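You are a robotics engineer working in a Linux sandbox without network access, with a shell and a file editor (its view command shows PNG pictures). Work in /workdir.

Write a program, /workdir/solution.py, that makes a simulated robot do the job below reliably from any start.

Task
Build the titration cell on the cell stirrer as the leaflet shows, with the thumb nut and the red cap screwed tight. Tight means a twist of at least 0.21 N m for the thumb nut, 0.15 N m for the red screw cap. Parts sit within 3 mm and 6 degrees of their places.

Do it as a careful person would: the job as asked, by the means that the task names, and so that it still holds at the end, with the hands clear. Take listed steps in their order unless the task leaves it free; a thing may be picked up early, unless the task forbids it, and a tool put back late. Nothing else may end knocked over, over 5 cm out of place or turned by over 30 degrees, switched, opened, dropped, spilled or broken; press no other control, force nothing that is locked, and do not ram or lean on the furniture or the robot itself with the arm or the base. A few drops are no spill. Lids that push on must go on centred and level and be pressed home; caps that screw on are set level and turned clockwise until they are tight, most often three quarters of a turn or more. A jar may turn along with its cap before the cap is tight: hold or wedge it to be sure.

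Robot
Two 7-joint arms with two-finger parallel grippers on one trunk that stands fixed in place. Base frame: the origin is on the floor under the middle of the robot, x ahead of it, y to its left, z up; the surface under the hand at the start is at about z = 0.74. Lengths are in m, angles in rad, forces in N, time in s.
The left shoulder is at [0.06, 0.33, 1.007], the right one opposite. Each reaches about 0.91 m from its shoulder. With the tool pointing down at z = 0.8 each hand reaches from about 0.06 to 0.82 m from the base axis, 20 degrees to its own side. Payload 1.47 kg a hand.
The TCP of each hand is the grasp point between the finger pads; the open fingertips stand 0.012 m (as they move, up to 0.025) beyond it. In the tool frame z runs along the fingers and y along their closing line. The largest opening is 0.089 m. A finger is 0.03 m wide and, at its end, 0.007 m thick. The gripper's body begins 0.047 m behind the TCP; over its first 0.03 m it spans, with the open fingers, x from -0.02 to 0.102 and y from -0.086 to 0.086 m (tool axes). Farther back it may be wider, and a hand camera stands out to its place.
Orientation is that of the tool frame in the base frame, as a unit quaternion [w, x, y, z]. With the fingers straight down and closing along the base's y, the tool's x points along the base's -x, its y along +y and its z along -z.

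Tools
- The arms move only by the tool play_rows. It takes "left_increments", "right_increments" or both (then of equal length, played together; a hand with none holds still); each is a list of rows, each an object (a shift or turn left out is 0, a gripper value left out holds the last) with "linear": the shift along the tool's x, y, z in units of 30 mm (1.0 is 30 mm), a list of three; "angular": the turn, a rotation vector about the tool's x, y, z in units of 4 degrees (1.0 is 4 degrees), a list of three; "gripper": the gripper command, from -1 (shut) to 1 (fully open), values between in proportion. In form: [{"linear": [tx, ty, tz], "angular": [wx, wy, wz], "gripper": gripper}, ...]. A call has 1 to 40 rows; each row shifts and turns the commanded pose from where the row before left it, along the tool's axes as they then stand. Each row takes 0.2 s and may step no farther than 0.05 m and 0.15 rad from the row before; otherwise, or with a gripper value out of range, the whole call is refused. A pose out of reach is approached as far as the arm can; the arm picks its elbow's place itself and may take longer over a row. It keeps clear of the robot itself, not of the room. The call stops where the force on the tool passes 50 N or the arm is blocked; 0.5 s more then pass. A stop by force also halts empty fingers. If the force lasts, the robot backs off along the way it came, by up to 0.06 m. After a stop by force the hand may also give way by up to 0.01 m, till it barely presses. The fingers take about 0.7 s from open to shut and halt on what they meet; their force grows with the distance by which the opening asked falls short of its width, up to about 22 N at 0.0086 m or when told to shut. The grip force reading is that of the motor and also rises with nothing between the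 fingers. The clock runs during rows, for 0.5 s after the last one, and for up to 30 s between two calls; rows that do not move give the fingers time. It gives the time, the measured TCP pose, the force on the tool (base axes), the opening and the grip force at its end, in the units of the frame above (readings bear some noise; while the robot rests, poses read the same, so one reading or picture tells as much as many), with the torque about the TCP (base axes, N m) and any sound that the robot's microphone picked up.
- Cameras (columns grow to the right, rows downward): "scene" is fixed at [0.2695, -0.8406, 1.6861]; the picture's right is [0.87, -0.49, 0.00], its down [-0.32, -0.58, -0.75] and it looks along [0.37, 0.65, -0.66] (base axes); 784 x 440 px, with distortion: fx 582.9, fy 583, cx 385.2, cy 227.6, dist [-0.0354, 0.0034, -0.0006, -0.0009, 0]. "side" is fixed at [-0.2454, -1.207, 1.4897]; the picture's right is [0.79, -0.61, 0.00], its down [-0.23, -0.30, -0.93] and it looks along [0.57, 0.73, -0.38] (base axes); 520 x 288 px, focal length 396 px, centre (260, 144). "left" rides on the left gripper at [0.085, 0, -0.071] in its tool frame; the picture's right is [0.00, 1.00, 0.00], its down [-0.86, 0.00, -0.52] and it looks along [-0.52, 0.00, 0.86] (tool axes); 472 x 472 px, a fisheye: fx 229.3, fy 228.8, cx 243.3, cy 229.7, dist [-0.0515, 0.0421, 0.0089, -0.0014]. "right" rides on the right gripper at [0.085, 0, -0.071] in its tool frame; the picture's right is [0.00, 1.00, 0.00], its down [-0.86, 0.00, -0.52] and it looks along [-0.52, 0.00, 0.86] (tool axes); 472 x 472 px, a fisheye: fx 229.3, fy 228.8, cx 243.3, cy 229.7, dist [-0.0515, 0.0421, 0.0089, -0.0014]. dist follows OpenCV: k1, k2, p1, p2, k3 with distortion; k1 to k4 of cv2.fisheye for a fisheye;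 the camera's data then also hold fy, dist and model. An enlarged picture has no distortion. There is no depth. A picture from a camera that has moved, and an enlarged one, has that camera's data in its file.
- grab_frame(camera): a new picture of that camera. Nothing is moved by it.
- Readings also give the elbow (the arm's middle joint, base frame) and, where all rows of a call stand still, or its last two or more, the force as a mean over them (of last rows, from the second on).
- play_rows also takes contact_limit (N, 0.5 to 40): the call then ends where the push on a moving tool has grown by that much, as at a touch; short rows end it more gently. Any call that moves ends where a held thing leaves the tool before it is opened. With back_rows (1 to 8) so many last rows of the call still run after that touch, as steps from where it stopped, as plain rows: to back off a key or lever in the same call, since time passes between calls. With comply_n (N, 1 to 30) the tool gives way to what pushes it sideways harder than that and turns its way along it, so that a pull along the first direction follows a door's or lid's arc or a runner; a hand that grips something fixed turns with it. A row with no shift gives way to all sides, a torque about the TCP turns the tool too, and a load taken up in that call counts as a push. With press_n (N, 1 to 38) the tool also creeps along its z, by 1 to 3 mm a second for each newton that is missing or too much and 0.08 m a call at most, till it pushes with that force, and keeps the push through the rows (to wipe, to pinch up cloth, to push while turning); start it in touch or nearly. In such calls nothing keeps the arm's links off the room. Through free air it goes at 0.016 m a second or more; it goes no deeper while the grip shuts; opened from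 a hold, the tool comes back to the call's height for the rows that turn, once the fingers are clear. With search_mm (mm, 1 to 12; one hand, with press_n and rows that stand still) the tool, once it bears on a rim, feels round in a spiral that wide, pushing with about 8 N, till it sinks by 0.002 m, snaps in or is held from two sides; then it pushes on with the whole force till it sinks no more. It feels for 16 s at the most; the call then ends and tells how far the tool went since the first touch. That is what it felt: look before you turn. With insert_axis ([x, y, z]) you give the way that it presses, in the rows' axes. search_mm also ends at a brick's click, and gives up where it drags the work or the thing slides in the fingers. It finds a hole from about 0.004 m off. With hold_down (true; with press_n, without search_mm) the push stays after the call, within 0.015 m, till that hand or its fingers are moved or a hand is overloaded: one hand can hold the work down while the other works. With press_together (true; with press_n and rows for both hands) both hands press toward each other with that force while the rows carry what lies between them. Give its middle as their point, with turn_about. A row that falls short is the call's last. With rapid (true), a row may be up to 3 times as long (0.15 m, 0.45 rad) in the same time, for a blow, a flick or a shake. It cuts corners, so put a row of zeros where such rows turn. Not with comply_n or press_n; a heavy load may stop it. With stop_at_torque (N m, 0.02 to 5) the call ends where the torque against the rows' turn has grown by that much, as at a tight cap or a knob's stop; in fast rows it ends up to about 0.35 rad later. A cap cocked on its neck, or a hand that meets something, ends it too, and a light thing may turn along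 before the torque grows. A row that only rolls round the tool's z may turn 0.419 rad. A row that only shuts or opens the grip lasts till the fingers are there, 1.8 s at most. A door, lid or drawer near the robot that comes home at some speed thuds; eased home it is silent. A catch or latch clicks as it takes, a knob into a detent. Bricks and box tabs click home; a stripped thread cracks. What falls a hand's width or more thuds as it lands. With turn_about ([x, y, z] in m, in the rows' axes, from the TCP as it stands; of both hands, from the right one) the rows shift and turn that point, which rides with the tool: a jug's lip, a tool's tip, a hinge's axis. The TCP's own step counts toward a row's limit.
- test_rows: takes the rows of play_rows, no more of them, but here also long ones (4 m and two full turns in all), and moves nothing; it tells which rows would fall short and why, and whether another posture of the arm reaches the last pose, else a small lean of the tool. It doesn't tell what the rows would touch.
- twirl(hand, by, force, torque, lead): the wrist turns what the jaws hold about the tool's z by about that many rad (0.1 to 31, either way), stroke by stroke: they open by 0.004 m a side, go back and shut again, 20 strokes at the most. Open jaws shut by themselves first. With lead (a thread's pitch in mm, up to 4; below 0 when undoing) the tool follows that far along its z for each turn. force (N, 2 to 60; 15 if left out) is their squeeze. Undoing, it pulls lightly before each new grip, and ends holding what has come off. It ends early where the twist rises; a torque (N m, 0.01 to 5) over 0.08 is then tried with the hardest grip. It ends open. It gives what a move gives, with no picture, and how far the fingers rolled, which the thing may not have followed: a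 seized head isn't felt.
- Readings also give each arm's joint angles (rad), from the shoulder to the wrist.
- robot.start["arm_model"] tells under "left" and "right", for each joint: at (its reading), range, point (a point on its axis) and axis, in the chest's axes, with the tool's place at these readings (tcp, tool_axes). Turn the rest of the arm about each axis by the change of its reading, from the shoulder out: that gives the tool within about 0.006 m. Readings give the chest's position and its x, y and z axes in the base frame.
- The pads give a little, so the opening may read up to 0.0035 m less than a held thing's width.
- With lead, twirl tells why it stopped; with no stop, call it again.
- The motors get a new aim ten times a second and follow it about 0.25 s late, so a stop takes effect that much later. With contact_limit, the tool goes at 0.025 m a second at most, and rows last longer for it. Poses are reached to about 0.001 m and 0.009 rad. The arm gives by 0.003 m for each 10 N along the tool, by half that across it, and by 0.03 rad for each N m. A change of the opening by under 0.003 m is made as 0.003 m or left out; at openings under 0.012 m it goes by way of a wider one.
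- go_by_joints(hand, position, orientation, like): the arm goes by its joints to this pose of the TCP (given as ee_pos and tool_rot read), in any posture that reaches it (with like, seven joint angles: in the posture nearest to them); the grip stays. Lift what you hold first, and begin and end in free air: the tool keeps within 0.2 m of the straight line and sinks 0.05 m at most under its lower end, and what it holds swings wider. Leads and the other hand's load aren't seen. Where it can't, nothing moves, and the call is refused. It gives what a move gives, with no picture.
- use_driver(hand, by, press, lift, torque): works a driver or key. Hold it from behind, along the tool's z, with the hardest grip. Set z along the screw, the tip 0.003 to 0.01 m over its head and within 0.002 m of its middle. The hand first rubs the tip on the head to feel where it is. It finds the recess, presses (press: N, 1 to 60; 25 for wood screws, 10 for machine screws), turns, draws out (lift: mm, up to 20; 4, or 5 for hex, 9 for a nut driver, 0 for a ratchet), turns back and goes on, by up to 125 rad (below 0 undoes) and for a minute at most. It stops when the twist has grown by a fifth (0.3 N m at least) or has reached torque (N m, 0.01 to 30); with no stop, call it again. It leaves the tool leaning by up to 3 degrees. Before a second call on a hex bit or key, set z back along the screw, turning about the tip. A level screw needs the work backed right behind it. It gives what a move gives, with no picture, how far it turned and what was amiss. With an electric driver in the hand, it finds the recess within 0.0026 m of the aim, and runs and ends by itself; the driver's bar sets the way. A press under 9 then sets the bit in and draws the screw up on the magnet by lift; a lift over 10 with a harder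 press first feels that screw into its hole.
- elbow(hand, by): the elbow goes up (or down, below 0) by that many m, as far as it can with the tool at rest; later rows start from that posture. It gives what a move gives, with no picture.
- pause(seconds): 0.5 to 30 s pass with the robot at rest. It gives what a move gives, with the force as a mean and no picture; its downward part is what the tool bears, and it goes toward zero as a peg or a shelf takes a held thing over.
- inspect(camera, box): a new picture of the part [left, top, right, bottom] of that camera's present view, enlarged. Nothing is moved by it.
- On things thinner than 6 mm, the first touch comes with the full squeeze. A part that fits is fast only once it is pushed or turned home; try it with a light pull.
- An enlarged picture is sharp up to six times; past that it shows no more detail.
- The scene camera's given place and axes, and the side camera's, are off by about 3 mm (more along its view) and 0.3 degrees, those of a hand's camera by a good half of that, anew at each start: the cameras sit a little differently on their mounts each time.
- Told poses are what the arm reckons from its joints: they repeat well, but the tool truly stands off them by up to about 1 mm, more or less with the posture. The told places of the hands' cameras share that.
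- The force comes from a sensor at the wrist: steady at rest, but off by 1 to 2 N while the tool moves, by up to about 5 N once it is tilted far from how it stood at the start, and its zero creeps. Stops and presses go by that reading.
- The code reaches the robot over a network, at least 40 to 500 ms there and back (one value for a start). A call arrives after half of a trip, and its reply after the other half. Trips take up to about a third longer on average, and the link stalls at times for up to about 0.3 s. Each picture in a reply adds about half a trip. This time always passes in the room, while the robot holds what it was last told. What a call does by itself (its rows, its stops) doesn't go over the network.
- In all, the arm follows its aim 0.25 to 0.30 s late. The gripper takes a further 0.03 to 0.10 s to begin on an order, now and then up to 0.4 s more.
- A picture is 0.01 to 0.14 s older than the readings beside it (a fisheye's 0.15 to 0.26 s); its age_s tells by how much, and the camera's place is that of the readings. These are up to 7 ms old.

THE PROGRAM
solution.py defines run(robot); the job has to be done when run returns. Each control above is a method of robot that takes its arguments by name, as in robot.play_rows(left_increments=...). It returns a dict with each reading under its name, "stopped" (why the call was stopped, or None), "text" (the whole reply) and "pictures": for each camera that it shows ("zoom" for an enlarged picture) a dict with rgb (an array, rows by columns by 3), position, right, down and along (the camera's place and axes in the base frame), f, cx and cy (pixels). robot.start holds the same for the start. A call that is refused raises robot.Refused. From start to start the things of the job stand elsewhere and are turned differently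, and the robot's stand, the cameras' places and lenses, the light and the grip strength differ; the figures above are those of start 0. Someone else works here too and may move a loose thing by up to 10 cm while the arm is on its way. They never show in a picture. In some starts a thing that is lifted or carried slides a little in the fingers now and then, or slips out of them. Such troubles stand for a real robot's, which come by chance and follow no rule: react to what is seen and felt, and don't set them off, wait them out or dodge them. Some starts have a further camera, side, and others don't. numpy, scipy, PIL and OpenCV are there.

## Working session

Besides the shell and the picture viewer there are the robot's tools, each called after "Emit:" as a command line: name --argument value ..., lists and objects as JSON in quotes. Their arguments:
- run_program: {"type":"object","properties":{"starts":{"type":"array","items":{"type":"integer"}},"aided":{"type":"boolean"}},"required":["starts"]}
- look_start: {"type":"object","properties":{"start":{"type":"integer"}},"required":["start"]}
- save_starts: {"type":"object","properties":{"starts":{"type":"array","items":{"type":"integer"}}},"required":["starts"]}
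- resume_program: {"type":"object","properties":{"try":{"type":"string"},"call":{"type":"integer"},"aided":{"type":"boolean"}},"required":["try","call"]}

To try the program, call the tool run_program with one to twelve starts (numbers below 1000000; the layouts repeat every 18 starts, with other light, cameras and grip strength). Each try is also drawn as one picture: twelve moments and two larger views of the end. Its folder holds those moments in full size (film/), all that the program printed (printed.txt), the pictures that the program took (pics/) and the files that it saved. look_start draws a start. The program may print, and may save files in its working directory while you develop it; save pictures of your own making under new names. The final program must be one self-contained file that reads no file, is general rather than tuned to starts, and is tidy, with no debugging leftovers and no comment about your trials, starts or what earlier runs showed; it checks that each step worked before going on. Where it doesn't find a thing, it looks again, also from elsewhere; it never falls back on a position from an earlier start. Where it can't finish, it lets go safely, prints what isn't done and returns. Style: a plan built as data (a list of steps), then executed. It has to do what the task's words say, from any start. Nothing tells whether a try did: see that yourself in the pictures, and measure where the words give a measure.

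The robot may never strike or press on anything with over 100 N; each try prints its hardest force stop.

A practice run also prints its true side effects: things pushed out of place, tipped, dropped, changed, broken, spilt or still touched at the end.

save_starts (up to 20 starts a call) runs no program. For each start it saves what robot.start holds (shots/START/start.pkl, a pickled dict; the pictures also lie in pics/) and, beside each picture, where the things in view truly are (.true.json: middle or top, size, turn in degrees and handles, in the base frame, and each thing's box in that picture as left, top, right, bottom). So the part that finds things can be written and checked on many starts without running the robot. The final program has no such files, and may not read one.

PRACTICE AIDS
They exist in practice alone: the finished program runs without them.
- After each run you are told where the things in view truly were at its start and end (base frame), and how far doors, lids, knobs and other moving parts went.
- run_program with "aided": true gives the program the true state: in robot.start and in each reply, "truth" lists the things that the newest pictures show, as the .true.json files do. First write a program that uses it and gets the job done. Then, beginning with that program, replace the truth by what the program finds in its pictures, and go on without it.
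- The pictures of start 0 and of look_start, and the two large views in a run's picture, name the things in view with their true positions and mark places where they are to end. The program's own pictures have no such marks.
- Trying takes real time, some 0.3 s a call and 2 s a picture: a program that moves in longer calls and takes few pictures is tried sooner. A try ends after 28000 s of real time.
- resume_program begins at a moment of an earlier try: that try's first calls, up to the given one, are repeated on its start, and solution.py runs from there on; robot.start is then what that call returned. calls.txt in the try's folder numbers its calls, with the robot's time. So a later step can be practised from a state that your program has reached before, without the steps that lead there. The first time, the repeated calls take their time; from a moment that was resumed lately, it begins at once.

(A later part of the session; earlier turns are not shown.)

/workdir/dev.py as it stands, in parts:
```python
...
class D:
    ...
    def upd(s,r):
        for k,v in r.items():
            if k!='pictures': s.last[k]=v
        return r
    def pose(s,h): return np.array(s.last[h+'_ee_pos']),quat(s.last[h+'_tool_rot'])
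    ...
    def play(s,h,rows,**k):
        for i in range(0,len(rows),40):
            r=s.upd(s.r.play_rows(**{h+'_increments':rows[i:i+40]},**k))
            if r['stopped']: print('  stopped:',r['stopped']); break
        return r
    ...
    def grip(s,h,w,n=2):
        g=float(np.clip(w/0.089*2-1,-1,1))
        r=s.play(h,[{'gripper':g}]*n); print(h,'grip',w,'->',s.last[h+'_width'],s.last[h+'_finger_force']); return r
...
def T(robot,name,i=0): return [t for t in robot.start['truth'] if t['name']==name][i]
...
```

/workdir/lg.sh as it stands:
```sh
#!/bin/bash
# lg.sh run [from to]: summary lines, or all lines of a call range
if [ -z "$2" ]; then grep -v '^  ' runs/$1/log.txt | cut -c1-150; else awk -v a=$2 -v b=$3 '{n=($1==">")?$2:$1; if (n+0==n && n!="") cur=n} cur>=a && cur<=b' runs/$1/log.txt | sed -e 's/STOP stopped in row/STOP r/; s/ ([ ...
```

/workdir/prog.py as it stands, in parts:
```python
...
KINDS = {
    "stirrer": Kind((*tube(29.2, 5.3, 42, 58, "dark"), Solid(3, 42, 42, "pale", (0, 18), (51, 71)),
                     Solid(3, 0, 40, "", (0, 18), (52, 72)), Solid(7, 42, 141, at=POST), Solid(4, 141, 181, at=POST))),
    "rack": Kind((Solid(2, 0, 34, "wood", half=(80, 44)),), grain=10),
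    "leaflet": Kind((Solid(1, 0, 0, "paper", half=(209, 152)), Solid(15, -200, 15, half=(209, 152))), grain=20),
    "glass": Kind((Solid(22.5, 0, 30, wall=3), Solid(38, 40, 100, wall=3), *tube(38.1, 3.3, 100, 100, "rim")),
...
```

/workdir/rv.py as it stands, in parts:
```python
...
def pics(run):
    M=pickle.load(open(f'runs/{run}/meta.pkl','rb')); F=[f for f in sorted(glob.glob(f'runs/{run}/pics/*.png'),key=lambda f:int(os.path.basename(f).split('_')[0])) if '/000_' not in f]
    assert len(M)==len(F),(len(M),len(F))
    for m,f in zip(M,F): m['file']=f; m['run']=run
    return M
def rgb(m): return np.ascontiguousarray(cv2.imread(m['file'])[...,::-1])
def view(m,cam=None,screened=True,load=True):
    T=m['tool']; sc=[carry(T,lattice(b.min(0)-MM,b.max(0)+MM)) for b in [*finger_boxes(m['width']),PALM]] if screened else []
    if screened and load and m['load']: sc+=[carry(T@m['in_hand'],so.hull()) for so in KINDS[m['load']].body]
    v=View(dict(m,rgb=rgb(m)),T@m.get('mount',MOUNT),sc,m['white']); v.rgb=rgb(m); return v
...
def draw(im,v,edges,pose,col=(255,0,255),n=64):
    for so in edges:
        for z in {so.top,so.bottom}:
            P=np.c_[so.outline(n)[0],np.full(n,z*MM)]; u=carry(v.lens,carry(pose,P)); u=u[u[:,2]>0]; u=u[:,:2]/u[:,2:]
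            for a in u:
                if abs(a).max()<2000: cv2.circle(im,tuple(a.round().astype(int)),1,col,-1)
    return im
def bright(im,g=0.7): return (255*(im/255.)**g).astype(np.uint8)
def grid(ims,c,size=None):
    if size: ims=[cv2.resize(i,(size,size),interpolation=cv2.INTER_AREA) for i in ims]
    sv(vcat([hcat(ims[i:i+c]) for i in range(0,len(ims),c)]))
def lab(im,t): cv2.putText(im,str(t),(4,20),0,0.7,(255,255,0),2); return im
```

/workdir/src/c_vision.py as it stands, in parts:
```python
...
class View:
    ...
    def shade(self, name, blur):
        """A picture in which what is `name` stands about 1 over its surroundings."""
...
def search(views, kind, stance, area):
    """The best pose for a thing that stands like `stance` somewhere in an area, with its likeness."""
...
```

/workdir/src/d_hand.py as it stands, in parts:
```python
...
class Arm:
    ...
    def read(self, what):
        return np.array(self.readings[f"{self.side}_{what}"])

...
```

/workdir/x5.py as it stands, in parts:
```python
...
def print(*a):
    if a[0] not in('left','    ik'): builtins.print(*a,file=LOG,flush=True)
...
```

```bash
cd /workdir; ls runs/028_start4; cat runs/028_start4/printed.txt | head; ./lg.sh 028_start4 | grep -v -E 'measure|seating|route' | cut -c1-135 | head -120
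```

```text
calls.txt
film
film.png
log.txt
meta.pkl
pics
printed.txt
solution.py
== find the kit call 0
== set the left camera call 22
> calibration lid 6 cost 12.6 cpu 0.4
> camera left ([-1.0, -0.9, 0.3], [0.03, -0.03, 0.05])
== set the right camera call 40
> calibration gas tube 6 cost 11.9 cpu 0.3
> camera right ([2.0, 0.1, -0.2], [-0.0, 0.04, -0.07])
== fit the glass call 59
> plan glass right cost 0.3 lean 0 head 50 p[0.0, 0.0, 89.0] cpu 1.8
> 72 hold glass was [-0.0, -0.1, 0.0] tilt 0/0 fit 0.63 [-2.0, -2.4, -1.4] tilt 1/0 head 50 w 76.0
> 78 hold glass was [0.1, -0.1, -0.3] tilt 0/0 fit 0.38 [-2.4, -1.3, -1.4] tilt 4/0 head 25 w 76.0
> 82 lower short 0.1
== fit the disc call 87
> plan disc left cost 2.3 lean 0 head -20 p[0.0, 0.0, 28.0] cpu 1.7
> 101 hold disc was [-0.1, 0.6, 0.5] tilt 0/0 fit 0.56 [-3.8, 1.9, -4.4] tilt 27/0 head -20 w 20.0
> 107 hold disc was [-0.2, 0.0, 0.1] tilt 0/0 fit 0.73 [-2.2, 3.0, -4.7] tilt 10/0 head -55 w 20.0
== centre the disc call 115
> 120 offset [0.7, 1.8]
> plan gas tube right cost 0.8 lean 0 head 80 p[0.0, 0.0, 97.0] cpu 1.5
> 135 hold gas tube was [-0.1, 0.0, 0.0] tilt 0/0 fit 0.31 [-1.1, -5.5, 2.3] tilt 13/0 head 80 w 14.7
> 141 hold gas tube was [0.2, 0.1, 0.2] tilt 0/0 fit 0.47 [0.2, 0.1, 0.3] tilt 0/0 head -15 w 14.7
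> 145 lower short -0.1
> 152 offset [0.9, 1.2]
> 158 hold gas tube was [0.1, 0.7, -0.1] tilt 0/1 fit 0.50 [0.0, 0.2, 0.6] tilt 3/1 head 80 w 14.7
> 161 lower short -0.1
== fit the lid call 163
> plan lid left cost 0.6 lean 0 head -170 p[0.0, -27.0, 47.0] cpu 1.4
> 177 hold lid was [0.6, 0.7, -0.5] tilt 0/0 yaw 0.1 fit 0.31 [0.5, 0.1, -1.1] tilt 1/0 yaw -0.4 head 91 w 17.6
> 183 hold lid was [-1.2, 0.0, 0.7] tilt 0/0 yaw -0.3 fit 0.38 [-1.4, 0.5, -0.4] tilt 4/0 yaw -1.2 head -55 w 17.6
> 188 lower short -2.0
== fit the thumb nut call 193
> plan thumb nut right cost 0.9 lean 0 head 130 p[0.0, 0.0, 27.3] cpu 2.0
> 198 search stirrer 0.19 moved [10.0, 8.0] cpu 0.1 err [8.8, 8.1, 0.0] tilt 0 yaw -1.9
> 208 hold thumb nut was [0.4, -0.4, -0.3] tilt 0/1 fit 0.45 [-2.5, 3.2, 3.0] tilt 38/1 head 130 w 26.9
> 215 hold thumb nut was [-0.6, -0.3, -0.3] tilt 0/1 fit 0.62 [-4.2, -2.7, -4.5] tilt 34/1 head 34 w 26.9
> 217 lower short -0.8
== screw the thumb nut tight call 222
> strokes thumb nut right cost 1.3 lean 0 head -20 p[0.0, 0.0, 27.3] stroke 2.27 cpu 0.8
== fit the septum call 363
> plan septum right cost 2.0 lean 5 head 0 p[-2.2, 0.0, 34.5] cpu 1.5
> 376 hold septum was [-0.1, -0.3, -0.6] tilt 0/2 fit 0.59 [-2.9, -0.4, -2.7] tilt 16/2 head -0 w 16.3
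> 382 hold septum was [-0.2, 0.2, -0.9] tilt 0/2 fit 0.24 [2.5, 1.4, -7.7] tilt 10/2 head 24 w 16.0
> 387 lower short -0.2
== fit the red cap call 392
> plan red cap left cost 0.8 lean 0 head -30 p[0.0, 0.0, 29.9] cpu 1.6
> 407 hold red cap was [-0.7, 0.0, 0.0] tilt 0/0 fit 0.58 [4.1, -2.7, 5.4] tilt 18/0 head -30 w 25.9
> 413 hold red cap was [-0.4, 0.2, 0.0] tilt 0/0 fit 0.70 [1.6, -2.6, 3.8] tilt 11/0 head -56 w 25.9
> 416 lower short -0.2
== screw the red cap tight call 421
> strokes red cap right cost 1.5 lean 0 head -20 p[0.0, 0.0, 29.9] stroke 2.27 cpu 1.0
== fit the right sleeve call 820
> plan right sleeve right cost 1.9 lean 0 head 50 p[0.0, 0.0, 38.2] cpu 1.7
> 833 hold right sleeve was [0.2, -0.5, -0.5] tilt 0/0 fit 0.53 [-0.5, -1.2, 1.3] tilt 30/0 head 50 w 17.9
> 841 hold right sleeve was [-0.2, -0.3, -0.4] tilt 0/0 fit 0.10 [-10.7, 5.2, 1.0] tilt 49/0 head -28 w 17.9
> 844 lower short 0.1
== fit the left sleeve call 849
> plan left sleeve right cost 1.9 lean 0 head 70 p[0.0, 0.0, 38.2] cpu 1.7
> 862 hold left sleeve was [-0.6, -0.5, -0.5] tilt 0/0 fit 0.52 [-1.5, -3.1, -0.4] tilt 30/0 head 70 w 18.9
> 868 hold left sleeve was [0.4, -0.2, 0.5] tilt 0/0 fit 0.05 [-10.0, -9.3, -10.2] tilt 18/0 head 41 w 18.9
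> 871 lower short 0.2
== fit the wide sleeve call 876
> plan wide sleeve right cost 2.2 lean 0 head 20 p[-8.5, -3.1, 38.1] cpu 1.7
> 889 hold wide sleeve was [-0.2, -0.4, -0.5] tilt 0/0 fit 0.39 [2.0, 0.4, 2.0] tilt 5/0 head 20 w 26.9
> 895 hold wide sleeve was [0.5, -0.4, -0.7] tilt 0/0 fit 0.03 [-2.5, -1.6, 10.4] tilt 15/0 head 22 w 26.9
> 898 lower short -0.1
== fit the black electrode call 903
> plan black electrode right cost 1.0 lean 0 head 80 p[0.0, 0.0, 99.0] cpu 1.6
> 916 hold black electrode was [0.4, 0.4, -0.5] tilt 0/0 fit 0.56 [0.7, 2.1, 5.0] tilt 6/0 head 80 w 14.7
> 922 hold black electrode was [0.2, 0.1, -0.6] tilt 0/0 fit 0.57 [1.3, 3.6, 6.9] tilt 7/0 head 73 w 14.7
> 925 lower short -0.3
== fit the gas tube call 930
> plan gas tube right cost 0.8 lean 0 head 0 p[0.0, 0.0, 97.0] cpu 1.5
> 943 hold gas tube was [-0.4, 0.2, 0.0] tilt 0/0 fit 0.51 [-0.8, 0.2, 0.4] tilt 3/0 head -0 w 14.7
> 950 hold gas tube was [0.1, 0.5, -0.4] tilt 0/0 fit 0.48 [0.1, 0.5, -0.7] tilt 1/0 head -27 w 14.7
> 953 lower short -0.2
== fit the generator call 958
> plan generator right cost 1.2 lean 0 head 20 p[-8.5, -3.1, 96.9] cpu 1.6
> 971 hold generator was [-0.1, -0.5, 0.0] tilt 0/0 fit 0.64 [-1.2, -1.1, 0.8] tilt 5/0 head 20 w 24.0
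> 978 hold generator was [0.2, 0.2, 0.1] tilt 0/0 fit 0.65 [-0.5, -0.1, 1.3] tilt 4/0 head 22 w 23.7
> 982 lower short 0.1
== fit the drying tube call 987
> plan drying tube right cost 0.4 lean 0 head 10 p[0.0, 0.0, 55.0] cpu 1.3
> 1000 hold drying tube was [0.2, 0.2, -0.0] tilt 0/0 fit 0.23 [1.9, 0.5, 4.7] tilt 0/0 head 10 w 21.6
> 1006 hold drying tube was [0.4, -0.3, 3.2] tilt 0/0 fit 0.33 [7.9, 4.5, 11.4] tilt 7/0 head 32 w 21.1
> 1011 lower short 2.5
```

```bash
cd /workdir; cat > ev.py <<'E'
"events of runs: python ev.py 028"
import sys,glob,re,ast
for d in sorted(glob.glob(f'runs/{sys.argv[1]}*')):
    L=open(d+'/log.txt').read().split('\n'); print('#',d[5:],end=' ')
    calls=[(l,int(l.split()[-1])) for l in L if l.startswith('==')]
    print('nut/cap calls',[b[1]-a[1] for a,b in zip(calls,calls[1:]) if 'screw' in a[0]],'cam',[ast.literal_eval(l.split(None,3)[3])[0] for l in L if l.startswith('> camera')],'off',[l.split('offset ')[1] for l in L if ' offset ' in l and l[0]=='>'])
    for l in L:
        m=re.match(r'> \d+ hold .* was (\[.*?\]) tilt (\d+)/(\d+)( yaw (\S+))?',l)
        if m and (max(map(abs,ast.literal_eval(m[1])))>1.3 or abs(int(m[2])-int(m[3]))>2 or (m[5] and abs(float(m[5]))>1.5)): print('  ',l[2:130])
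        m=re.match(r'> \d+ lower short (\S+)',l)
        if m and abs(float(m[1]))>1.2 or l.startswith(('!!','> SEEK','Traceback')) or 'REFUSED' in l or 'press\': 8' in l and 'searc' in l or ' search ' in l and float(re.search(r' (\-?\d\.\d\d) moved',l)[1])>0.45: print('  ',l[:130].strip())
E
python ev.py 028
```

```text
# 028_start1 nut/cap calls [199, 69] cam [[1.5, 0.5, -1.0], [-0.2, 1.3, -2.8]] off ['[7.3, 7.2]', '[6.5, 5.8]', '[1.1, 1.5]', '[0.7, 1.6]', '[0.6, 0.8]']
   > 149 lower short 8.5
   244 hold lid was [1.6, -1.9, -0.5] tilt 0/0 yaw -2.9 fit 0.45 [1.0, -0.1, -1.6] tilt 1/0 yaw 0.2 head 83 w 16.8
   > 256 lower short -1.5
   512 t764 r play8 {'press': 8, 'searc': 4} p[668.8, 35.2, 943.7] d[-3.1, 0.0, -4.0] F[-2.6, 1.1, 1.2] T[-0.01, 0.09, 0.02] w16.3/
# 028_start3 nut/cap calls [182, 59] cam [[-1.3, -0.3, -1.0], [-0.3, 0.2, -2.3]] off ['[-2.1, -1.6]', '[0.8, -1.1]']
   424 hold septum was [0.2, 1.0, -0.5] tilt 0/3 fit 0.56 [-1.7, 0.7, -0.7] tilt 19/3 head 9 w 16.4
   431 hold septum was [0.0, 0.7, -0.6] tilt 0/3 fit 0.27 [1.7, 1.7, -4.9] tilt 16/3 head 30 w 16.4
# 028_start4 nut/cap calls [141, 399] cam [[-1.0, -0.9, 0.3], [2.0, 0.1, -0.2]] off ['[0.7, 1.8]', '[0.9, 1.2]']
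   > 188 lower short -2.0
   386 t577 r play8 {'press': 8, 'searc': 4} p[425.3, -133.4, 942.1] d[0.4, -1.2, -4.3] F[1.0, -1.4, 0.3] T[-0.08, 0.03, -0.01] w16
   1006 hold drying tube was [0.4, -0.3, 3.2] tilt 0/0 fit 0.33 [7.9, 4.5, 11.4] tilt 7/0 head 32 w 21.1
   1010 t1285 r play8 {'press': 8, 'searc': 4} p[384.9, -149.7, 974.7] d[-0.1, 1.1, -0.1] F[-0.2, 0.0, 8.4] T[-0.07, 0.1, 0.02] w21
   > 1011 lower short 2.5
# 028_start5 nut/cap calls [208, 56] cam [[0.2, -0.6, 2.6], [1.3, -0.7, 0.7]] off ['[-1.0, 5.8]', '[0.3, 1.5]']
   > 121 search stirrer 0.55 moved [-0.0, 0.0] cpu 0.3 err [-0.0, 0.7, -0.0] tilt 0 yaw 0.7
   > 127 search stirrer 0.57 moved [-1.0, -1.0] cpu 0.3 err [-1.0, -1.1, -0.0] tilt 0 yaw -0.8
   > 130 search stirrer 0.50 moved [-1.0, 1.0] cpu 0.3 err [-0.6, 1.2, -0.0] tilt 0 yaw -0.4
   > SEEK glass [644.1, -92.0, 782.0] err [-1.9, -1.0, -0.0] tilt 0
   !! TROUBLE 130 the disc is not seen in the glass
   !! TROUBLE 190 the fingers did not close on the lid
   > 195 search lid 0.56 moved [-31.0, -67.0] cpu 0.1 err [0.2, 0.1, 0.0] tilt 0 yaw -0.0
   > 202 search lid 0.57 moved [-30.0, -68.0] cpu 0.1 err [1.0, -0.7, 0.0] tilt 0 yaw -0.1
   > 205 search lid 0.55 moved [-31.0, -67.0] cpu 0.1 err [0.6, -0.2, 0.0] tilt 0 yaw -0.2
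   > 208 search lid 0.61 moved [-34.0, -68.0] cpu 0.1 err [-3.0, -0.6, 0.0] tilt 0 yaw -0.4
   > SEEK lid [678.9, 187.3, 740.0] err [-3.0, -0.6, 0.0] tilt 0 yaw -0.4
   639 t949 r play8 {'press': 8, 'searc': 4} p[638.1, -65.9, 921.9] d[-3.6, -2.1, -9.7] F[0.4, 0.3, 1.5] T[0.01, -0.05, 0.0] w18.7/
   > 640 lower short 2.0
   !! TROUBLE 654 a finger met something beside the wide sleeve
   !! TROUBLE 665 a finger met something beside the wide sleeve
   !! TROUBLE 676 a finger met something beside the wide sleeve
   !! TROUBLE 687 a finger met something beside the wide sleeve
# 028_start6 nut/cap calls [160, 73] cam [[-0.2, -0.3, -0.8], [-0.6, -0.7, 1.4]] off ['[-0.6, -0.9]']
   369 t696 r play8 {'press': 8, 'searc': 4} p[620.7, -72.1, 942.4] d[-1.9, -0.9, -3.4] F[0.1, -0.5, 0.9] T[0.11, 0.02, 0.0] w15.9/
# 028_start7 nut/cap calls [284, 62] cam [[-1.4, -0.1, -0.5], [-0.0, 0.5, -1.5]] off ['[-0.7, 0.6]']
   478 hold septum was [0.1, -0.3, -1.6] tilt 0/2 fit 0.57 [-2.8, -0.3, -3.3] tilt 19/2 head 0 w 16.3
   485 hold septum was [0.2, -0.1, -1.5] tilt 0/2 fit 0.22 [-1.1, -0.8, -10.8] tilt 22/2 head 28 w 16.3
```

```bash
cd /workdir; ./lg.sh 028_start5 | sed -n '/fit the disc/,/centre the/p' | cut -c1-150; ./lg.sh 028_start5 641 656 170; ./lg.sh 028_start4 421 470 150 | cut -c1-150
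```

```text
== fit the disc call 87
> plan disc right cost 2.3 lean 0 head 20 p[0.0, 0.0, 28.0] cpu 1.4
> 94 measure disc score 0.87/0.94 moved [1.6, 1.8] head 20 err [0.0, 0.3, 0.0] tilt 0 
> 100 hold disc was [0.0, 0.2, -0.5] tilt 0/1 fit 0.60 [-4.0, -1.2, -5.6] tilt 30/1 head 20 w 20.0
> seating lean 0 head 26 p[645.4, -90.0, 862.3] cost 2.2
> 105 measure glass score 0.59/0.59 moved [0.6, -0.3] head 26 err [-0.6, 0.5, -0.0] tilt 0 | hold err [0.0, 0.4, -0.4] tilt 1
> 107 hold disc was [0.0, 0.4, 0.1] tilt 0/1 fit 0.72 [-2.1, -0.6, -3.2] tilt 31/1 head 26 w 19.6
> 115 measure disc score 0.88/0.95 moved [-1.8, 5.5] head 26 err [-1.3, -0.1, -0.0] tilt 0 
== centre the disc call 115
  641 t952 r play1 {'grip': 24.0} p[638.2, -65.9, 921.8] d[0.0, 0.0, 0.1] F[-0.5, 0.0, 0.3] T[-0.01, -0.08, 0.0] w23.6/0  
  642 t954 r play7  p[637.9, -65.6, 971.7] d[-0.3, 0.3, 0.0] F[-0.3, -0.2, 0.3] T[0.02, -0.04, -0.01] w23.9/0  
  643 t955 r go_b  p[637.9, -65.6, 971.3] d F[-0.4, -0.2, 0.2] T[0.02, -0.06, -0.01] w23.9/0  
  644 t956 r paus  p[637.9, -65.6, 971.4] d[-0.3, 0.3, -0.3] F[-0.4, -0.2, 0.3] T[0.02, -0.07, -0.01] w23.9/0  
> 645 measure left sleeve score 0.98/0.99 moved [-0.7, -0.7] head 35 err [-0.2, -0.1, -0.0] tilt 0 
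== fit the wide sleeve call 645
> plan wide sleeve right cost 2.2 lean 5 head 10 p[6.7, 1.2, 39.4] cpu 1.5
  646 t960 r go_b  p[599.1, -208.6, 1069.8] d F[-0.5, -0.4, 0.3] T[0.04, -0.08, 0.0] w23.6/0  
  647 t961 r paus  p[599.4, -208.3, 1069.6] d[0.4, 1.3, 0.1] F[-0.8, -0.4, 0.1] T[0.04, -0.11, 0.0] w23.6/0  
> 648 search stirrer 0.21 moved [-51.0, 51.0] cpu 0.1 err [-51.4, 52.2, -0.0] tilt 0 yaw -121.2
  649 t963 r play1 {'grip': 37.0} p[598.5, -209.6, 1069.4] d[-0.5, -0.0, -0.1] F[-0.6, -0.5, 0.2] T[0.06, -0.07, 0.01] w36.7/0  
  650 t965 r go_b  p[668.5, -194.7, 885.5] d F[-0.5, -0.4, -0.3] T[0.06, -0.09, 0.01] w36.7/0  
  651 t966 r paus  p[668.0, -194.0, 886.0] d[-0.0, 0.4, -0.2] F[-0.4, -0.2, -0.1] T[0.02, -0.07, 0.0] w36.7/0  
> 652 measure wide sleeve score 0.74/0.75 moved [-0.1, 0.1] head 11 err [0.3, 0.4, -0.0] tilt 0 
  653 t967 r play1  p[668.1, -194.0, 886.0] d[0.1, 0.3, -0.2] F[-0.3, -0.4, 0.0] T[0.05, -0.05, 0.0] w36.7/0  
  654 t970 r play14 {'conta': 6.0} p[667.9, -194.4, 852.1] d[-0.1, -0.1, 32.7] F[-0.3, -0.4, 0.3] T[0.04, -0.04, 0.0] w36.7/0 STOP r 9 touch
!! TROUBLE 654 a finger met something beside the wide sleeve
  655 t970 r play1 {'grip': 36.7} p[668.0, -194.1, 852.4] d[0.1, 0.3, 0.3] F[-0.4, -0.4, 0.1] T[0.05, -0.05, 0.02] w36.7/0  
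  656 t972 r play3  p[667.7, -194.2, 872.2] d[-0.2, 0.2, 0.1] F[-0.4, -0.4, -0.2] T[0.05, -0.06, 0.0] w36.7/0  
> 656 RECOVERED
== fit the wide sleeve call 656
> plan wide sleeve right cost 2.2 lean 5 head 10 p[6.7, 1.2, 39.4] cpu 1.5
> 421 measure red cap score 0.86/0.93 moved [-1.3, 0.3] head -57 err [-0.1, 0.1, -0.0] tilt 0 
== screw the red cap tight call 421
> strokes red cap right cost 1.5 lean 0 head -20 p[0.0, 0.0, 29.9] stroke 2.27 cpu 1.0
  422 t622 l go_b  p[450.4, 279.2, 1120.2] d F[0.2, -0.4, -0.2] T[0.07, 0.0, 0.0] w32.0/0  
  423 t624 l go_b  p[220.3, 329.6, 1150.5] d F[0.4, -0.2, 0.0] T[0.04, 0.04, -0.01] w32.0/0  
  424 t625 r play1 {'grip': 37.0} p[219.9, -330.0, 1149.9] d[-0.1, 0.0, -0.1] F[0.3, 0.0, -0.3] T[-0.01, 0.03, -0.01] w36.8/0  
  425 t627 r go_b  p[428.0, -132.4, 982.1] d F[0.2, 0.1, -0.4] T[-0.02, 0.0, 0.01] w36.8/0  
  426 t628 r paus  p[427.9, -132.9, 982.5] d[-0.3, 0.4, -0.4] F[0.3, 0.0, -0.1] T[0.0, 0.05, 0.0] w36.8/0  
> 427 measure red cap score 0.80/0.87 moved [-0.7, -0.3] head 92 err [0.4, -0.6, -0.0] tilt 0 
  428 t629 r go_b  p[427.5, -133.4, 977.8] d F[0.4, 0.1, -0.1] T[-0.02, 0.06, 0.0] w36.8/0  
  429 t630 r play1  p[427.4, -133.4, 977.6] d[-0.0, 0.2, -0.3] F[0.5, 0.1, 0.0] T[-0.02, 0.07, 0.0] w36.8/0  
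  430 t631 r play4 {'conta': 6.0} p[427.2, -133.5, 960.4] d[-0.2, 0.1, -0.5] F[0.1, 0.0, 0.1] T[-0.01, 0.02, 0.01] w36.8/0  
  431 t633 r play7 {'conta': 6.0} p[427.2, -133.5, 942.7] d[-0.2, 0.1, -0.2] F[0.5, 0.1, 0.0] T[-0.03, 0.07, -0.01] w36.8/0  
  432 t634 r play1 {'grip': 0.0} p[427.4, -133.6, 942.7] d[-0.0, -0.0, -0.2] F[1.5, 0.1, 0.0] T[-0.03, 0.08, 0.0] w26.9/28  
  433 t638 r play17 {'stop_': 0.1} p[427.2, -133.3, 941.5] d[-0.2, 0.3, -1.4] F[0.8, 0.5, -0.1] T[-0.03, 0.04, 0.03] w26.9/28  
  434 t639 r play1 {'grip': 37.0} p[427.4, -133.3, 942.5] d[0.2, 0.0, 1.0] F[0.5, 0.1, -0.2] T[-0.03, 0.06, 0.0] w36.8/0  
  435 t643 r play17  p[427.3, -133.4, 942.5] d[0.1, -0.1, 1.0] F[0.5, 0.1, -0.1] T[-0.02, 0.07, 0.01] w36.8/0  
  436 t644 r go_b  p[427.5, -133.4, 941.6] d F[0.4, 0.1, -0.1] T[-0.02, 0.06, 0.0] w36.8/0  
  twist -0.000
  437 t645 r play1 {'grip': 0.0} p[427.6, -133.4, 941.7] d[0.2, 0.1, -0.1] F[0.9, 0.1, -0.2] T[-0.03, 0.06, 0.02] w26.4/28  
  438 t649 r play17 {'stop_': 0.1} p[427.6, -133.4, 940.6] d[0.2, 0.1, -1.2] F[0.7, 0.6, -0.1] T[-0.03, 0.03, 0.01] w26.4/28  
  439 t650 r play1 {'grip': 37.0} p[427.4, -133.5, 941.8] d[-0.2, -0.1, 1.2] F[0.4, 0.2, -0.2] T[-0.05, 0.05, 0.0] w36.5/0  
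  440 t654 r play17  p[427.1, -133.2, 941.7] d[-0.5, 0.2, 1.1] F[0.3, 0.2, -0.2] T[-0.05, 0.05, 0.0] w36.5/0  
  441 t655 r go_b  p[427.3, -133.6, 940.6] d F[0.4, 0.1, -0.2] T[-0.03, 0.06, 0.0] w36.5/0  
  twist -0.000
  442 t656 r play1 {'grip': 0.0} p[427.5, -133.6, 940.6] d[-0.0, -0.2, -0.1] F[1.3, 0.4, -0.1] T[-0.05, 0.03, -0.01] w26.9/28  
  443 t661 r play17 {'stop_': 0.1} p[427.3, -133.5, 939.6] d[-0.2, -0.1, -1.1] F[0.7, 0.4, 0.0] T[-0.04, 0.05, 0.0] w26.9/28  
  444 t662 r play1 {'grip': 37.0} p[427.5, -133.5, 940.8] d[0.2, 0.0, 1.2] F[0.6, 0.1, 0.0] T[-0.03, 0.09, -0.01] w36.8/0  
  445 t666 r play17  p[427.3, -133.3, 940.6] d[0.0, 0.2, 1.0] F[0.4, 0.1, -0.2] T[-0.03, 0.06, 0.01] w36.8/0  
  446 t667 r go_b  p[427.4, -133.8, 939.6] d F[0.5, 0.1, -0.1] T[-0.03, 0.06, 0.01] w36.8/0  
  twist 0.010
  447 t668 r play1 {'grip': 0.0} p[427.4, -133.8, 939.7] d[-0.1, -0.3, 0.1] F[0.6, 0.1, 0.1] T[-0.03, 0.08, 0.0] w25.9/28  
  448 t672 r play17 {'stop_': 0.1} p[427.5, -133.7, 938.3] d[0.0, -0.2, -1.3] F[0.5, 0.4, 0.0] T[-0.04, 0.05, 0.0] w25.9/28  
  449 t673 r play1 {'grip': 37.0} p[427.8, -133.7, 939.6] d[0.3, 0.0, 1.3] F[0.3, 0.1, 0.0] T[-0.02, 0.05, 0.01] w37.1/0  
  450 t677 r play17  p[427.7, -133.5, 939.4] d[0.2, 0.2, 1.1] F[0.4, 0.2, -0.1] T[-0.03, 0.06, -0.01] w37.1/0  
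  451 t678 r go_b  p[427.6, -133.5, 938.4] d F[0.4, 0.1, -0.1] T[-0.02, 0.07, 0.0] w37.1/0  
  twist -0.000
  452 t679 r play1 {'grip': 0.0} p[427.5, -133.7, 938.4] d[0.0, -0.1, -0.1] F[0.6, 0.1, 0.0] T[-0.02, 0.07, -0.01] w26.9/27  
  453 t684 r play17 {'stop_': 0.1} p[427.3, -133.5, 937.5] d[-0.2, 0.1, -1.0] F[0.6, 0.5, 0.1] T[-0.02, 0.07, 0.0] w26.9/28  
  454 t685 r play1 {'grip': 37.0} p[427.3, -133.7, 938.3] d[0.0, -0.2, 0.8] F[0.6, -0.2, -0.1] T[0.01, 0.09, -0.01] w36.8/0  
  455 t688 r play17  p[427.6, -133.9, 938.6] d[0.3, -0.4, 1.1] F[0.3, 0.0, -0.1] T[-0.02, 0.04, 0.0] w36.8/0  
  456 t689 r go_b  p[427.8, -133.8, 937.6] d F[0.5, 0.1, -0.1] T[-0.03, 0.07, 0.0] w36.8/0  
  twist 0.000
  457 t690 r play1 {'grip': 0.0} p[427.6, -133.8, 937.6] d[0.1, -0.2, 0.2] F[-0.3, 0.0, 0.1] T[-0.03, 0.08, -0.01] w26.9/28  
  458 t695 r play17 {'stop_': 0.1} p[427.3, -133.5, 936.7] d[-0.2, 0.1, -0.7] F[1.1, 0.5, 0.0] T[0.01, 0.05, -0.01] w26.9/27  
  459 t696 r play1 {'grip': 37.0} p[427.5, -133.4, 937.7] d[0.2, 0.1, 1.0] F[0.2, 0.0, -0.1] T[-0.01, 0.05, 0.0] w36.8/0  
  460 t700 r play17  p[427.7, -134.0, 937.9] d[0.4, -0.5, 1.2] F[0.4, 0.1, -0.1] T[-0.03, 0.07, 0.0] w36.8/0  
  461 t700 r go_b  p[427.8, -134.1, 936.7] d F[0.4, 0.0, 0.0] T[-0.02, 0.06, 0.01] w36.8/0  
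  twist 0.010
  462 t701 r play1 {'grip': 0.0} p[427.6, -134.1, 936.7] d[0.1, -0.5, 0.3] F[-0.3, 0.1, 0.1] T[-0.02, 0.07, 0.0] w25.9/28  
  463 t706 r play17 {'stop_': 0.1} p[427.2, -133.1, 935.8] d[-0.3, 0.5, -0.6] F[-0.2, 0.9, 0.0] T[-0.02, 0.07, -0.14] w25.9/28 STOP r 17 (right hand):
  464 t707 r play1 {'grip': 37.0} p[427.2, -133.1, 935.8] d[0.0, 0.0, 0.0] F[0.3, 0.1, 0.0] T[-0.03, 0.05, -0.01] w37.1/0  
  465 t710 r play17  p[427.0, -132.6, 936.0] d[-0.2, 0.5, 0.2] F[0.4, 0.0, 0.0] T[-0.01, 0.06, -0.01] w37.1/0  
  466 t711 r go_b  p[427.6, -133.6, 936.0] d F[0.5, 0.2, 0.0] T[-0.04, 0.07, 0.0] w37.1/0  
  twist -0.000
  467 t712 r play1 {'grip': 0.0} p[427.5, -133.5, 936.0] d[-0.1, 0.0, 0.1] F[0.1, 0.2, 0.2] T[-0.02, 0.06, -0.01] w26.9/28  
  468 t713 r play1  p[427.5, -133.3, 936.0] d[-0.1, 0.2, 0.1] F[0.6, 0.3, 0.0] T[-0.04, 0.06, 0.23] w26.9/28  
  469 t714 r paus  p[427.5, -133.4, 936.0] d[0.0, -0.1, 0.0] F[0.5, 0.7, 0.1] T[-0.05, 0.06, 0.15] w26.9/28  
  twist 0.150
  470 t715 r play1  p[427.5, -133.4, 936.0] d[0.0, -0.1, 0.0] F[0.3, 0.4, 0.1] T[-0.02, 0.06, 0.13] w26.9/28  
```

```bash
cd /workdir; cat > tw.py <<'E'
import sys,glob,re
for d in sorted(glob.glob(f'runs/{sys.argv[1]}*')):
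    s='';on=0
    for l in open(d+'/log.txt'):
        if l.startswith('=='):
            if s: print(d[5:],s[-int(sys.argv[2]):])
            s='';on='screw' in l
        if on:
            if 'stop_' in l: s+=' S!' if 'STOP' in l else ' s'
            m=re.match(r'  twist (\S+)',l)
            if m: s+=f' {float(m[1])*100:.0f}'
E
python tw.py 028 330 | sed 's/ -0/ 0/g'; ./lg.sh 028_start5 115 135 150 | grep '^[>!=]'
```

```text
028_start1  s 2 s 3 s 3 s 2 s 3 s 2 s 2 s 3 s 2 s 4 s 2 s 3 s 3 s 3 s 4 s 3 S! 3 7 6 8 6 4 1 6 3 S! 3 7 10 12 11 7 10 7 4 S! 4 25 17 23 14 15 18 15 4 S! 3 22 25 21 28 27 20 28 19 3 S! 3 0 13 25 36
028_start1  s 0 s 1 s 0 s 1 s 1 s -1 s 2 S! -1 15 13 10 17 20 20 19 21 23
028_start3  s -2 s 0 s 0 s 3 s 1 s 0 s 1 s 2 s -2 s -3 s -4 s -2 s 0 s -5 s -2 s 0 s 0 s 0 s -5 s 2 s 2 s 2 s 2 s -3 s 2 s 0 S! 4 6 10 9 12 9 17 15 20 15 13 -1 S! -2 22 24 28
028_start3  s -3 s -2 s -3 s -1 s -4 s -2 s -2 S! -2 8 11 13 22
028_start4  s 1 s 0 s 0 s 0 s 1 s 0 s 2 s 1 s 0 s 1 s 1 s 0 s 0 s 0 s 1 s 0 S! 0 4 6 7 6 7 10 22 25 11 9 0 S! 1 -4 8 10 8 19 17 18 31
028_start4  S! 1 9 17 14 14 15 15 7 -1 S! 0 12 17 16 14 13 13 8 0 S! 0 15 16 15 12 14 13 10 -1 S! 0 14 15 15 14 14 14 9 0 S! 0 14 15 17 15 16 14 10 -1 S! 0 14 15 15 15 13 15 9 1 S! 0 18 18 19 17 19 17 16 -1 S! 0 18 18 17 17 16 6 16 0 S! 0 12 14 15 15 15 13 12 0 S! 0 3 8 13 15 19 18 18 12 1 S! 2 22 24 24 24 21 20 18 1 S! 0 23 25
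028_start5  s 3 s 2 s 0 s 1 s 1 s 0 s 1 s 1 s 4 s 1 s 1 s 1 s 2 s 2 s 1 s 1 s 1 s 1 s 1 S! 1 9 10 11 12 12 14 18 14 25 10 0 S! -1 -5 -10 12 7 19 19 27 19 20 0 S! 1 -8 -2 0 9 12 27 28 24 20 16 -1 S! 0 -7 -1 14 26 23 29
028_start5  s -2 s -1 s -1 s 0 s 0 s 0 S! 0 20 23 21 23 25
028_start6  s -1 s -2 s -3 s -5 s 0 s 0 s -1 s -1 s -1 s 0 s 0 s 0 s -1 s -1 s 1 s 0 s 0 s 0 S! -1 8 8 16 14 19 22 8 -1 S! -1 5 10 21 24 27 16 18 0 S! 0 -4 -5 18 30
028_start6  s -2 s -1 s -1 s -2 s -2 s -2 S! -1 21 15 15 16 21 17 14 -2 S! -2 17 23
028_start7  s 0 s 0 s -1 s 2 s 1 s 0 s 0 s 1 s 1 s 0 s 0 s 0 s 1 s 0 s 1 s 1 S! 0 6 5 3 7 8 8 18 11 13 17 9 0 S! 0 19 15 13 14 19 10 19 7 0 S! 1 16 17 11 9 9 9 14 3 0 S! 1 18 18 21 17 21 10 20 0 S! 0 23 15 21 21 18 24 20 0 S! -1 30 0 S! -1 37 0 S! 0 28 29 28 22 20 19 22 0 S! 0 31 -1 S! -1 23 35
028_start7  s 0 s -1 s 0 s 0 s -1 s -1 S! -1 15 18 18 19 21 19 19
> 115 measure disc score 0.88/0.95 moved [-1.8, 5.5] head 26 err [-1.3, -0.1, -0.0] tilt 0 
== centre the disc call 115
> 118 measure glass score 0.25/0.27 moved [-0.9, 1.0] head 26 err [-1.5, 1.5, -0.0] tilt 0 
> 121 search stirrer 0.55 moved [-0.0, 0.0] cpu 0.3 err [-0.0, 0.7, -0.0] tilt 0 yaw 0.7
> 124 search stirrer 0.24 moved [11.0, 0.0] cpu 0.3 err [11.7, 0.6, -0.0] tilt 0 yaw -179.1
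> 127 search stirrer 0.57 moved [-1.0, -1.0] cpu 0.3 err [-1.0, -1.1, -0.0] tilt 0 yaw -0.8
> 130 search stirrer 0.50 moved [-1.0, 1.0] cpu 0.3 err [-0.6, 1.2, -0.0] tilt 0 yaw -0.4
> SEEK glass [644.1, -92.0, 782.0] err [-1.9, -1.0, -0.0] tilt 0
! offset Trouble: the disc is not seen in the glass
!! TROUBLE 130 the disc is not seen in the glass
> 130 RECOVERED
== centre the disc call 130
> 133 measure glass score 0.83/0.84 moved [1.5, 1.4] head 39 err [-0.4, 0.4, -0.0] tilt 0 
> 135 measure disc score 0.50/0.52 moved [-1.0, 5.8] head 39 err [-0.4, 0.2, -0.0] tilt 0 
> 135 offset [-1.0, 5.8]
> plan gas tube right cost 0.8 lean 0 head 80 p[0.0, 0.0, 97.0] cpu 1.0
```

```bash
cd /workdir; cat dev.py | head -50; echo ...; head -30 x7.py; ./lg.sh 028_start4 222 363 | grep -n -E 'stop_' | tail -4 | cut -c1-170;  ./lg.sh 028_start4 222 363 | grep -E 'stop_.*STOP' | cut -c1-260; grep -E '^  463 ' runs/028_start4/log.txt | cut -c100-500
```

```text
import numpy as np, pickle, cv2
from scipy.spatial.transform import Rotation as Rot
def quat(q): return Rot.from_quat([q[1],q[2],q[3],q[0]]).as_matrix()
def toq(R):
    q=Rot.from_matrix(R).as_quat(); return [float(q[3]),float(q[0]),float(q[1]),float(q[2])]
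def Rz(a): return Rot.from_rotvec([0,0,a]).as_matrix()
def Ry(a): return Rot.from_rotvec([0,a,0]).as_matrix()
def Rx(a): return Rot.from_rotvec([a,0,0]).as_matrix()
def tool(az,tilt=0.):
    "az: azimuth of tool x (camera side); tilt: tool z leans toward the camera side azimuth"
    return Rz(az)@np.diag([1.,-1,-1])@Ry(tilt)
CAM=np.array([0.085,0,-0.071])
class D:
    def __init__(s,robot):
        s.r=robot; s.last=dict(robot.start); s.n=0; s.log=[]
    def upd(s,r):
        for k,v in r.items():
            if k!='pictures': s.last[k]=v
        return r
    def pose(s,h): return np.array(s.last[h+'_ee_pos']),quat(s.last[h+'_tool_rot'])
    def rows(s,h,p,R,step=0.04,astep=0.13,grip=None,p0=None,R0=None):
        if p0 is None: p0,R0=s.pose(h)
        rv=Rot.from_matrix(R0.T@R).as_rotvec()
        n=max(1,int(np.ceil(max(np.linalg.norm(p-p0)/step,np.linalg.norm(rv)/astep))))
        out=[];Rk=R0
        for i in range(n):
            row={'linear':list(map(float,Rk.T@(p-p0)/n/0.03)),'angular':list(map(float,rv/n/np.radians(4)))}
            if grip is not None: row['gripper']=grip
            out.append(row);Rk=Rk@Rot.from_rotvec(rv/n).as_matrix()
        return out
    def play(s,h,rows,**k):
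        for i in range(0,len(rows),40):
            r=s.upd(s.r.play_rows(**{h+'_increments':rows[i:i+40]},**k))
            if r['stopped']: print('  stopped:',r['stopped']); break
        return r
    def move(s,h,p,R=None,step=0.04,astep=0.13,grip=None,**k):
        p=np.array(p,float)
        if R is None: R=s.pose(h)[1]
        r=s.play(h,s.rows(h,p,R,step,astep,grip),**k)
        q,Q=s.pose(h)
        print(h,'move',np.round(p,4),'err',np.round((q-p)*1e3,1),round(float(np.degrees(Rot.from_matrix(R.T@Q).magnitude())),2),'F',s.last[h+'_wrist_force'],'w',s.last[h+'_width'],s.last[h+'_finger_force'],'t',s.last['time_s'])
        return r
    def joints(s,h,p,R,like=None):
        k={} if like is None else {'like':list(map(float,like))}
        r=s.upd(s.r.go_by_joints(hand=h,position=list(map(float,p)),orientation=toq(R),**k))
        q,Q=s.pose(h)
        print(h,'joints',np.round(p,4),'err',np.round((q-p)*1e3,1),s.last[h+'_joint angles'],r['stopped'],'t',s.last['time_s'])
        return r
    def grip(s,h,w,n=2):
        g=float(np.clip(w/0.089*2-1,-1,1))
...
def run(robot):
    d=D(robot); h='left'
    def tr(tag):
        r=robot.grab_frame(camera='scene'); t=[t for t in r['truth'] if t['name']=='cell lid'][0]
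        print(tag,'tool',np.round(d.pose(h)[0]*1e3,1),'F',d.last[h+'_wrist_force'],'w',d.last[h+'_width'],'lid',t['centre'],t['foot_top_z'],'tilt',t['tilt'],t['yaw'])
    tr('start')
    for k in range(7):
        r=d.play(h,[{'linear':[0,0,0.1]}]*3,contact_limit=5); tr('down')
        if k==3: d.zoom('scene',[0.6,0.02,0.89],40)
    d.zoom('scene',[0.6,0.02,0.89],40)
97:  302 t471 r play17 {'stop_': 0.1} p[340.4, -170.1, 938.5] d[0.3, 0.0, -0.5] F[-0.1, -0.4, 0.2] T[-0.03, 0.04, 0.01] w27.2/28  
103:  307 t482 r play17 {'stop_': 0.1} p[340.4, -170.1, 938.4] d[0.2, 0.0, -0.1] F[0.6, 0.1, 0.0] T[-0.05, 0.1, 0.0] w27.5/28  
109:  312 t492 r play17 {'stop_': 0.1} p[340.1, -169.9, 937.0] d[-0.2, 0.2, -1.1] F[-0.2, -0.2, -0.1] T[0.03, 0.08, -0.07] w28.0/28 STOP r 12 (right hand): the torque gre
150:  341 t520 r play17 {'stop_': 0.1} p[340.0, -170.5, 938.0] d[-0.2, -0.4, 0.2] F[0.8, 1.3, -0.1] T[-0.1, -0.03, -0.19] w26.9/28 STOP r 3 (right hand): the torque grew 
  312 t492 r play17 {'stop_': 0.1} p[340.1, -169.9, 937.0] d[-0.2, 0.2, -1.1] F[-0.2, -0.2, -0.1] T[0.03, 0.08, -0.07] w28.0/28 STOP r 12 (right hand): the torque grew by the amount asked
  341 t520 r play17 {'stop_': 0.1} p[340.0, -170.5, 938.0] d[-0.2, -0.4, 0.2] F[0.8, 1.3, -0.1] T[-0.1, -0.03, -0.19] w26.9/28 STOP r 3 (right hand): the torque grew by the amount asked
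0.02, 0.07, -0.14] w25.9/28 j3 0.21 STOP stopped in row 17 (right hand): the torque grew by the amount asked; the commanded pose is now the measured on 
```

```bash
cd /workdir; cat > x8.py <<'E'
def run(robot):
    d=D(robot); h='right'; NAME='thumb nut'; out=[]
    def yaw(): R=d.pose(h)[1]; return np.degrees(np.arctan2(R[1,0],R[0,0]))
    def Tz(): return d.last[h+'_wrist_torque'][2]
    def turn(a,n): d.play(h,[{'angular':[0,0,a/n/np.radians(4)]}]*n)
    def tr():
        r=d.upd(robot.grab_frame(camera='scene')); T={t['name']:t for t in r['truth']}
        return [T[k]['yaw'] if k in T else None for k in (NAME,'cell lid','cell stirrer')]
    turn(1.2,10); print('T',Tz(),tr())
    for rnd in range(3):
        d.grip(h,0.038,1); turn(-1.2,10); idle=Tz(); d.grip(h,0,1); print('idle',idle,'shut',Tz(),d.last[h+'_width'])
        for k in range(14):
            turn(0.07,1); a=Tz(); y=yaw(); t=tr(); print(f'{y:.0f} {a:.2f} {Tz():.2f}',t,end=' | ')
            if a>0.36: break
        print()
E
cat dev.py x8.py > solution.py; sed -n '50,56p' dev.py
```

```text
        g=float(np.clip(w/0.089*2-1,-1,1))
        r=s.play(h,[{'gripper':g}]*n); print(h,'grip',w,'->',s.last[h+'_width'],s.last[h+'_finger_force']); return r
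    def cam(s,h):
        p,R=s.pose(h); a=np.radians(31.06)
        return p+R@CAM, R@np.array([[0,1,0],[-np.cos(a),0,-np.sin(a)],[-np.sin(a),0,np.cos(a)]]).T
    def pix(s,h,P):
        if h in('scene','side'):
```

Emit:
resume_program --try "028_start4" --call 311 --aided true

```text
start 4: the program ran to its end; ended at 524 s after 53 calls; force stops 0; side effects: kc nut is still touched; picture: runs/029_start4/film.png
truly, at the start (base frame, m): cell stirrer middle [0.386, -0.149, 0.831], turned 114.0 degrees; glass cell body middle [0.383, 0.099, 0.79], turned 38.0 degrees; stirring disc middle [0.608, 0.143, 0.745], turned 132.0 degrees; cell lid middle [0.469, 0.301, 0.76], turned -99.0 degrees; rubber septum middle [0.565, -0.304, 0.774], turned -99.0 degrees; wide joint sleeve middle [0.582, -0.185, 0.772], turned -99.0 degrees; narrow joint sleeve middle [0.576, -0.225, 0.772], turned -99.0 degrees; narrow joint sleeve middle [0.571, -0.265, 0.772], turned -99.0 degrees; generator electrode middle [0.678, -0.075, 0.785], turned 149.0 degrees; orange drying tube middle [0.628, -0.233, 0.793], turned -99.0 degrees; black indicator electrode middle [0.622, -0.272, 0.796], turned -99.0 degrees; gas inlet tube middle [0.616, -0.312, 0.794], turned -99.0 degrees; thumb nut middle [0.407, -0.036, 0.748], turned 164.0 degrees; red screw cap middle [0.605, 0.025, 0.751], turned -106.0 degrees; electrode holder middle [0.599, -0.249, 0.757], turned -99.0 degrees; turntable knob middle [0.5, -0.495, 0.748], turned 90.0 degrees
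truly, at the end (base frame, m): cell stirrer middle [0.386, -0.149, 0.831], turned 114.0 degrees; glass cell body middle [0.402, -0.142, 0.832], turned 12.0 degrees; stirring disc middle [0.404, -0.141, 0.791], turned 98.0 degrees; cell lid middle [0.385, -0.149, 0.896], turned 114.0 degrees; rubber septum middle [0.565, -0.304, 0.774], turned -98.0 degrees; wide joint sleeve middle [0.582, -0.186, 0.772], turned -98.0 degrees; narrow joint sleeve middle [0.577, -0.225, 0.772], turned -98.0 degrees; narrow joint sleeve middle [0.571, -0.265, 0.772], turned -98.0 degrees; generator electrode middle [0.678, -0.075, 0.785], turned 149.0 degrees; orange drying tube middle [0.628, -0.233, 0.793], turned -98.0 degrees; black indicator electrode middle [0.622, -0.272, 0.796], turned -98.0 degrees; gas inlet tube middle [0.617, -0.312, 0.794], turned -98.0 degrees; thumb nut middle [0.34, -0.17, 0.918], turned 43.0 degrees; red screw cap middle [0.605, 0.025, 0.751], turned -106.0 degrees; electrode holder middle [0.599, -0.249, 0.757], turned -98.0 degrees; turntable knob middle [0.5, -0.495, 0.748], turned 90.0 degrees
T -0.01 [84.0, 114.0, 114.0]
right grip 0.038 -> 0.0376 0.1
right grip 0 -> 0.0275 28.7
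idle 0.01 shut 0.02 0.0275
90 0.03 0.03 [80.0, 114.0, 114.0] | 86 0.00 0.00 [76.0, 114.0, 114.0] | 82 0.09 0.09 [72.0, 114.0, 114.0] | 78 0.11 0.11 [68.0, 114.0, 114.0] | 74 0.13 0.13 [64.0, 114.0, 114.0] | 70 0.12 0.12 [61.0, 114.0, 114.0] | 66 0.07 0.07 [61.0, 114.0, 114.0] | 62 0.12 0.12 [60.0, 114.0, 114.0] | 58 0.22 0.22 [57.0, 114.0, 114.0] | 55 0.27 0.27 [54.0, 114.0, 114.0] | 50 0.33 0.33 [50.0, 114.0, 114.0] | 47 0.42 0.42 [47.0, 114.0, 114.0] | 
right grip 0.038 -> 0.0381 0.0
right grip 0 -> 0.0272 27.9
idle 0.0 shut 0.08 0.0272
112 0.48 0.48 [44.0, 114.0, 114.0] | 
right grip 0.038 -> 0.0384 0.0
right grip 0 -> 0.0275 27.6
idle 0.0 shut 0.09 0.0275
176 0.36 0.36 [44.0, 114.0, 114.0] | 172 0.32 0.32 [44.0, 114.0, 114.0] | 168 0.26 0.26 [44.0, 114.0, 114.0] | 164 0.14 0.14 [44.0, 114.0, 114.0] | 160 0.13 0.13 [44.0, 114.0, 114.0] | 156 0.04 0.04 [44.0, 114.0, 114.0] | 152 0.31 0.31 [44.0, 114.0, 114.0] | 149 0.45 0.45 [43.0, 114.0, 114.0] |
```

```bash
cd /workdir; cat > t.py <<'E'
exec(open('rv.py').read())
M={m['n']:m for m in pics('028_start5')}
ims=[]
for n,name in ((118,'glass'),(133,'glass'),(135,'disc')):
    m=M[n]; v=view(m); im=bright(v.rgb.copy()); 
    ims.append(lab(draw(im,v,KINDS[name].edges,m['where'][name]),n))
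    if name=='glass': ims.append(cv2.cvtColor(np.clip(v.shade('rim',1.0)*60+128,0,255).astype(np.uint8),cv2.COLOR_GRAY2RGB))
grid(ims,3,400)
E
python t.py
```

```text
(no output)
```

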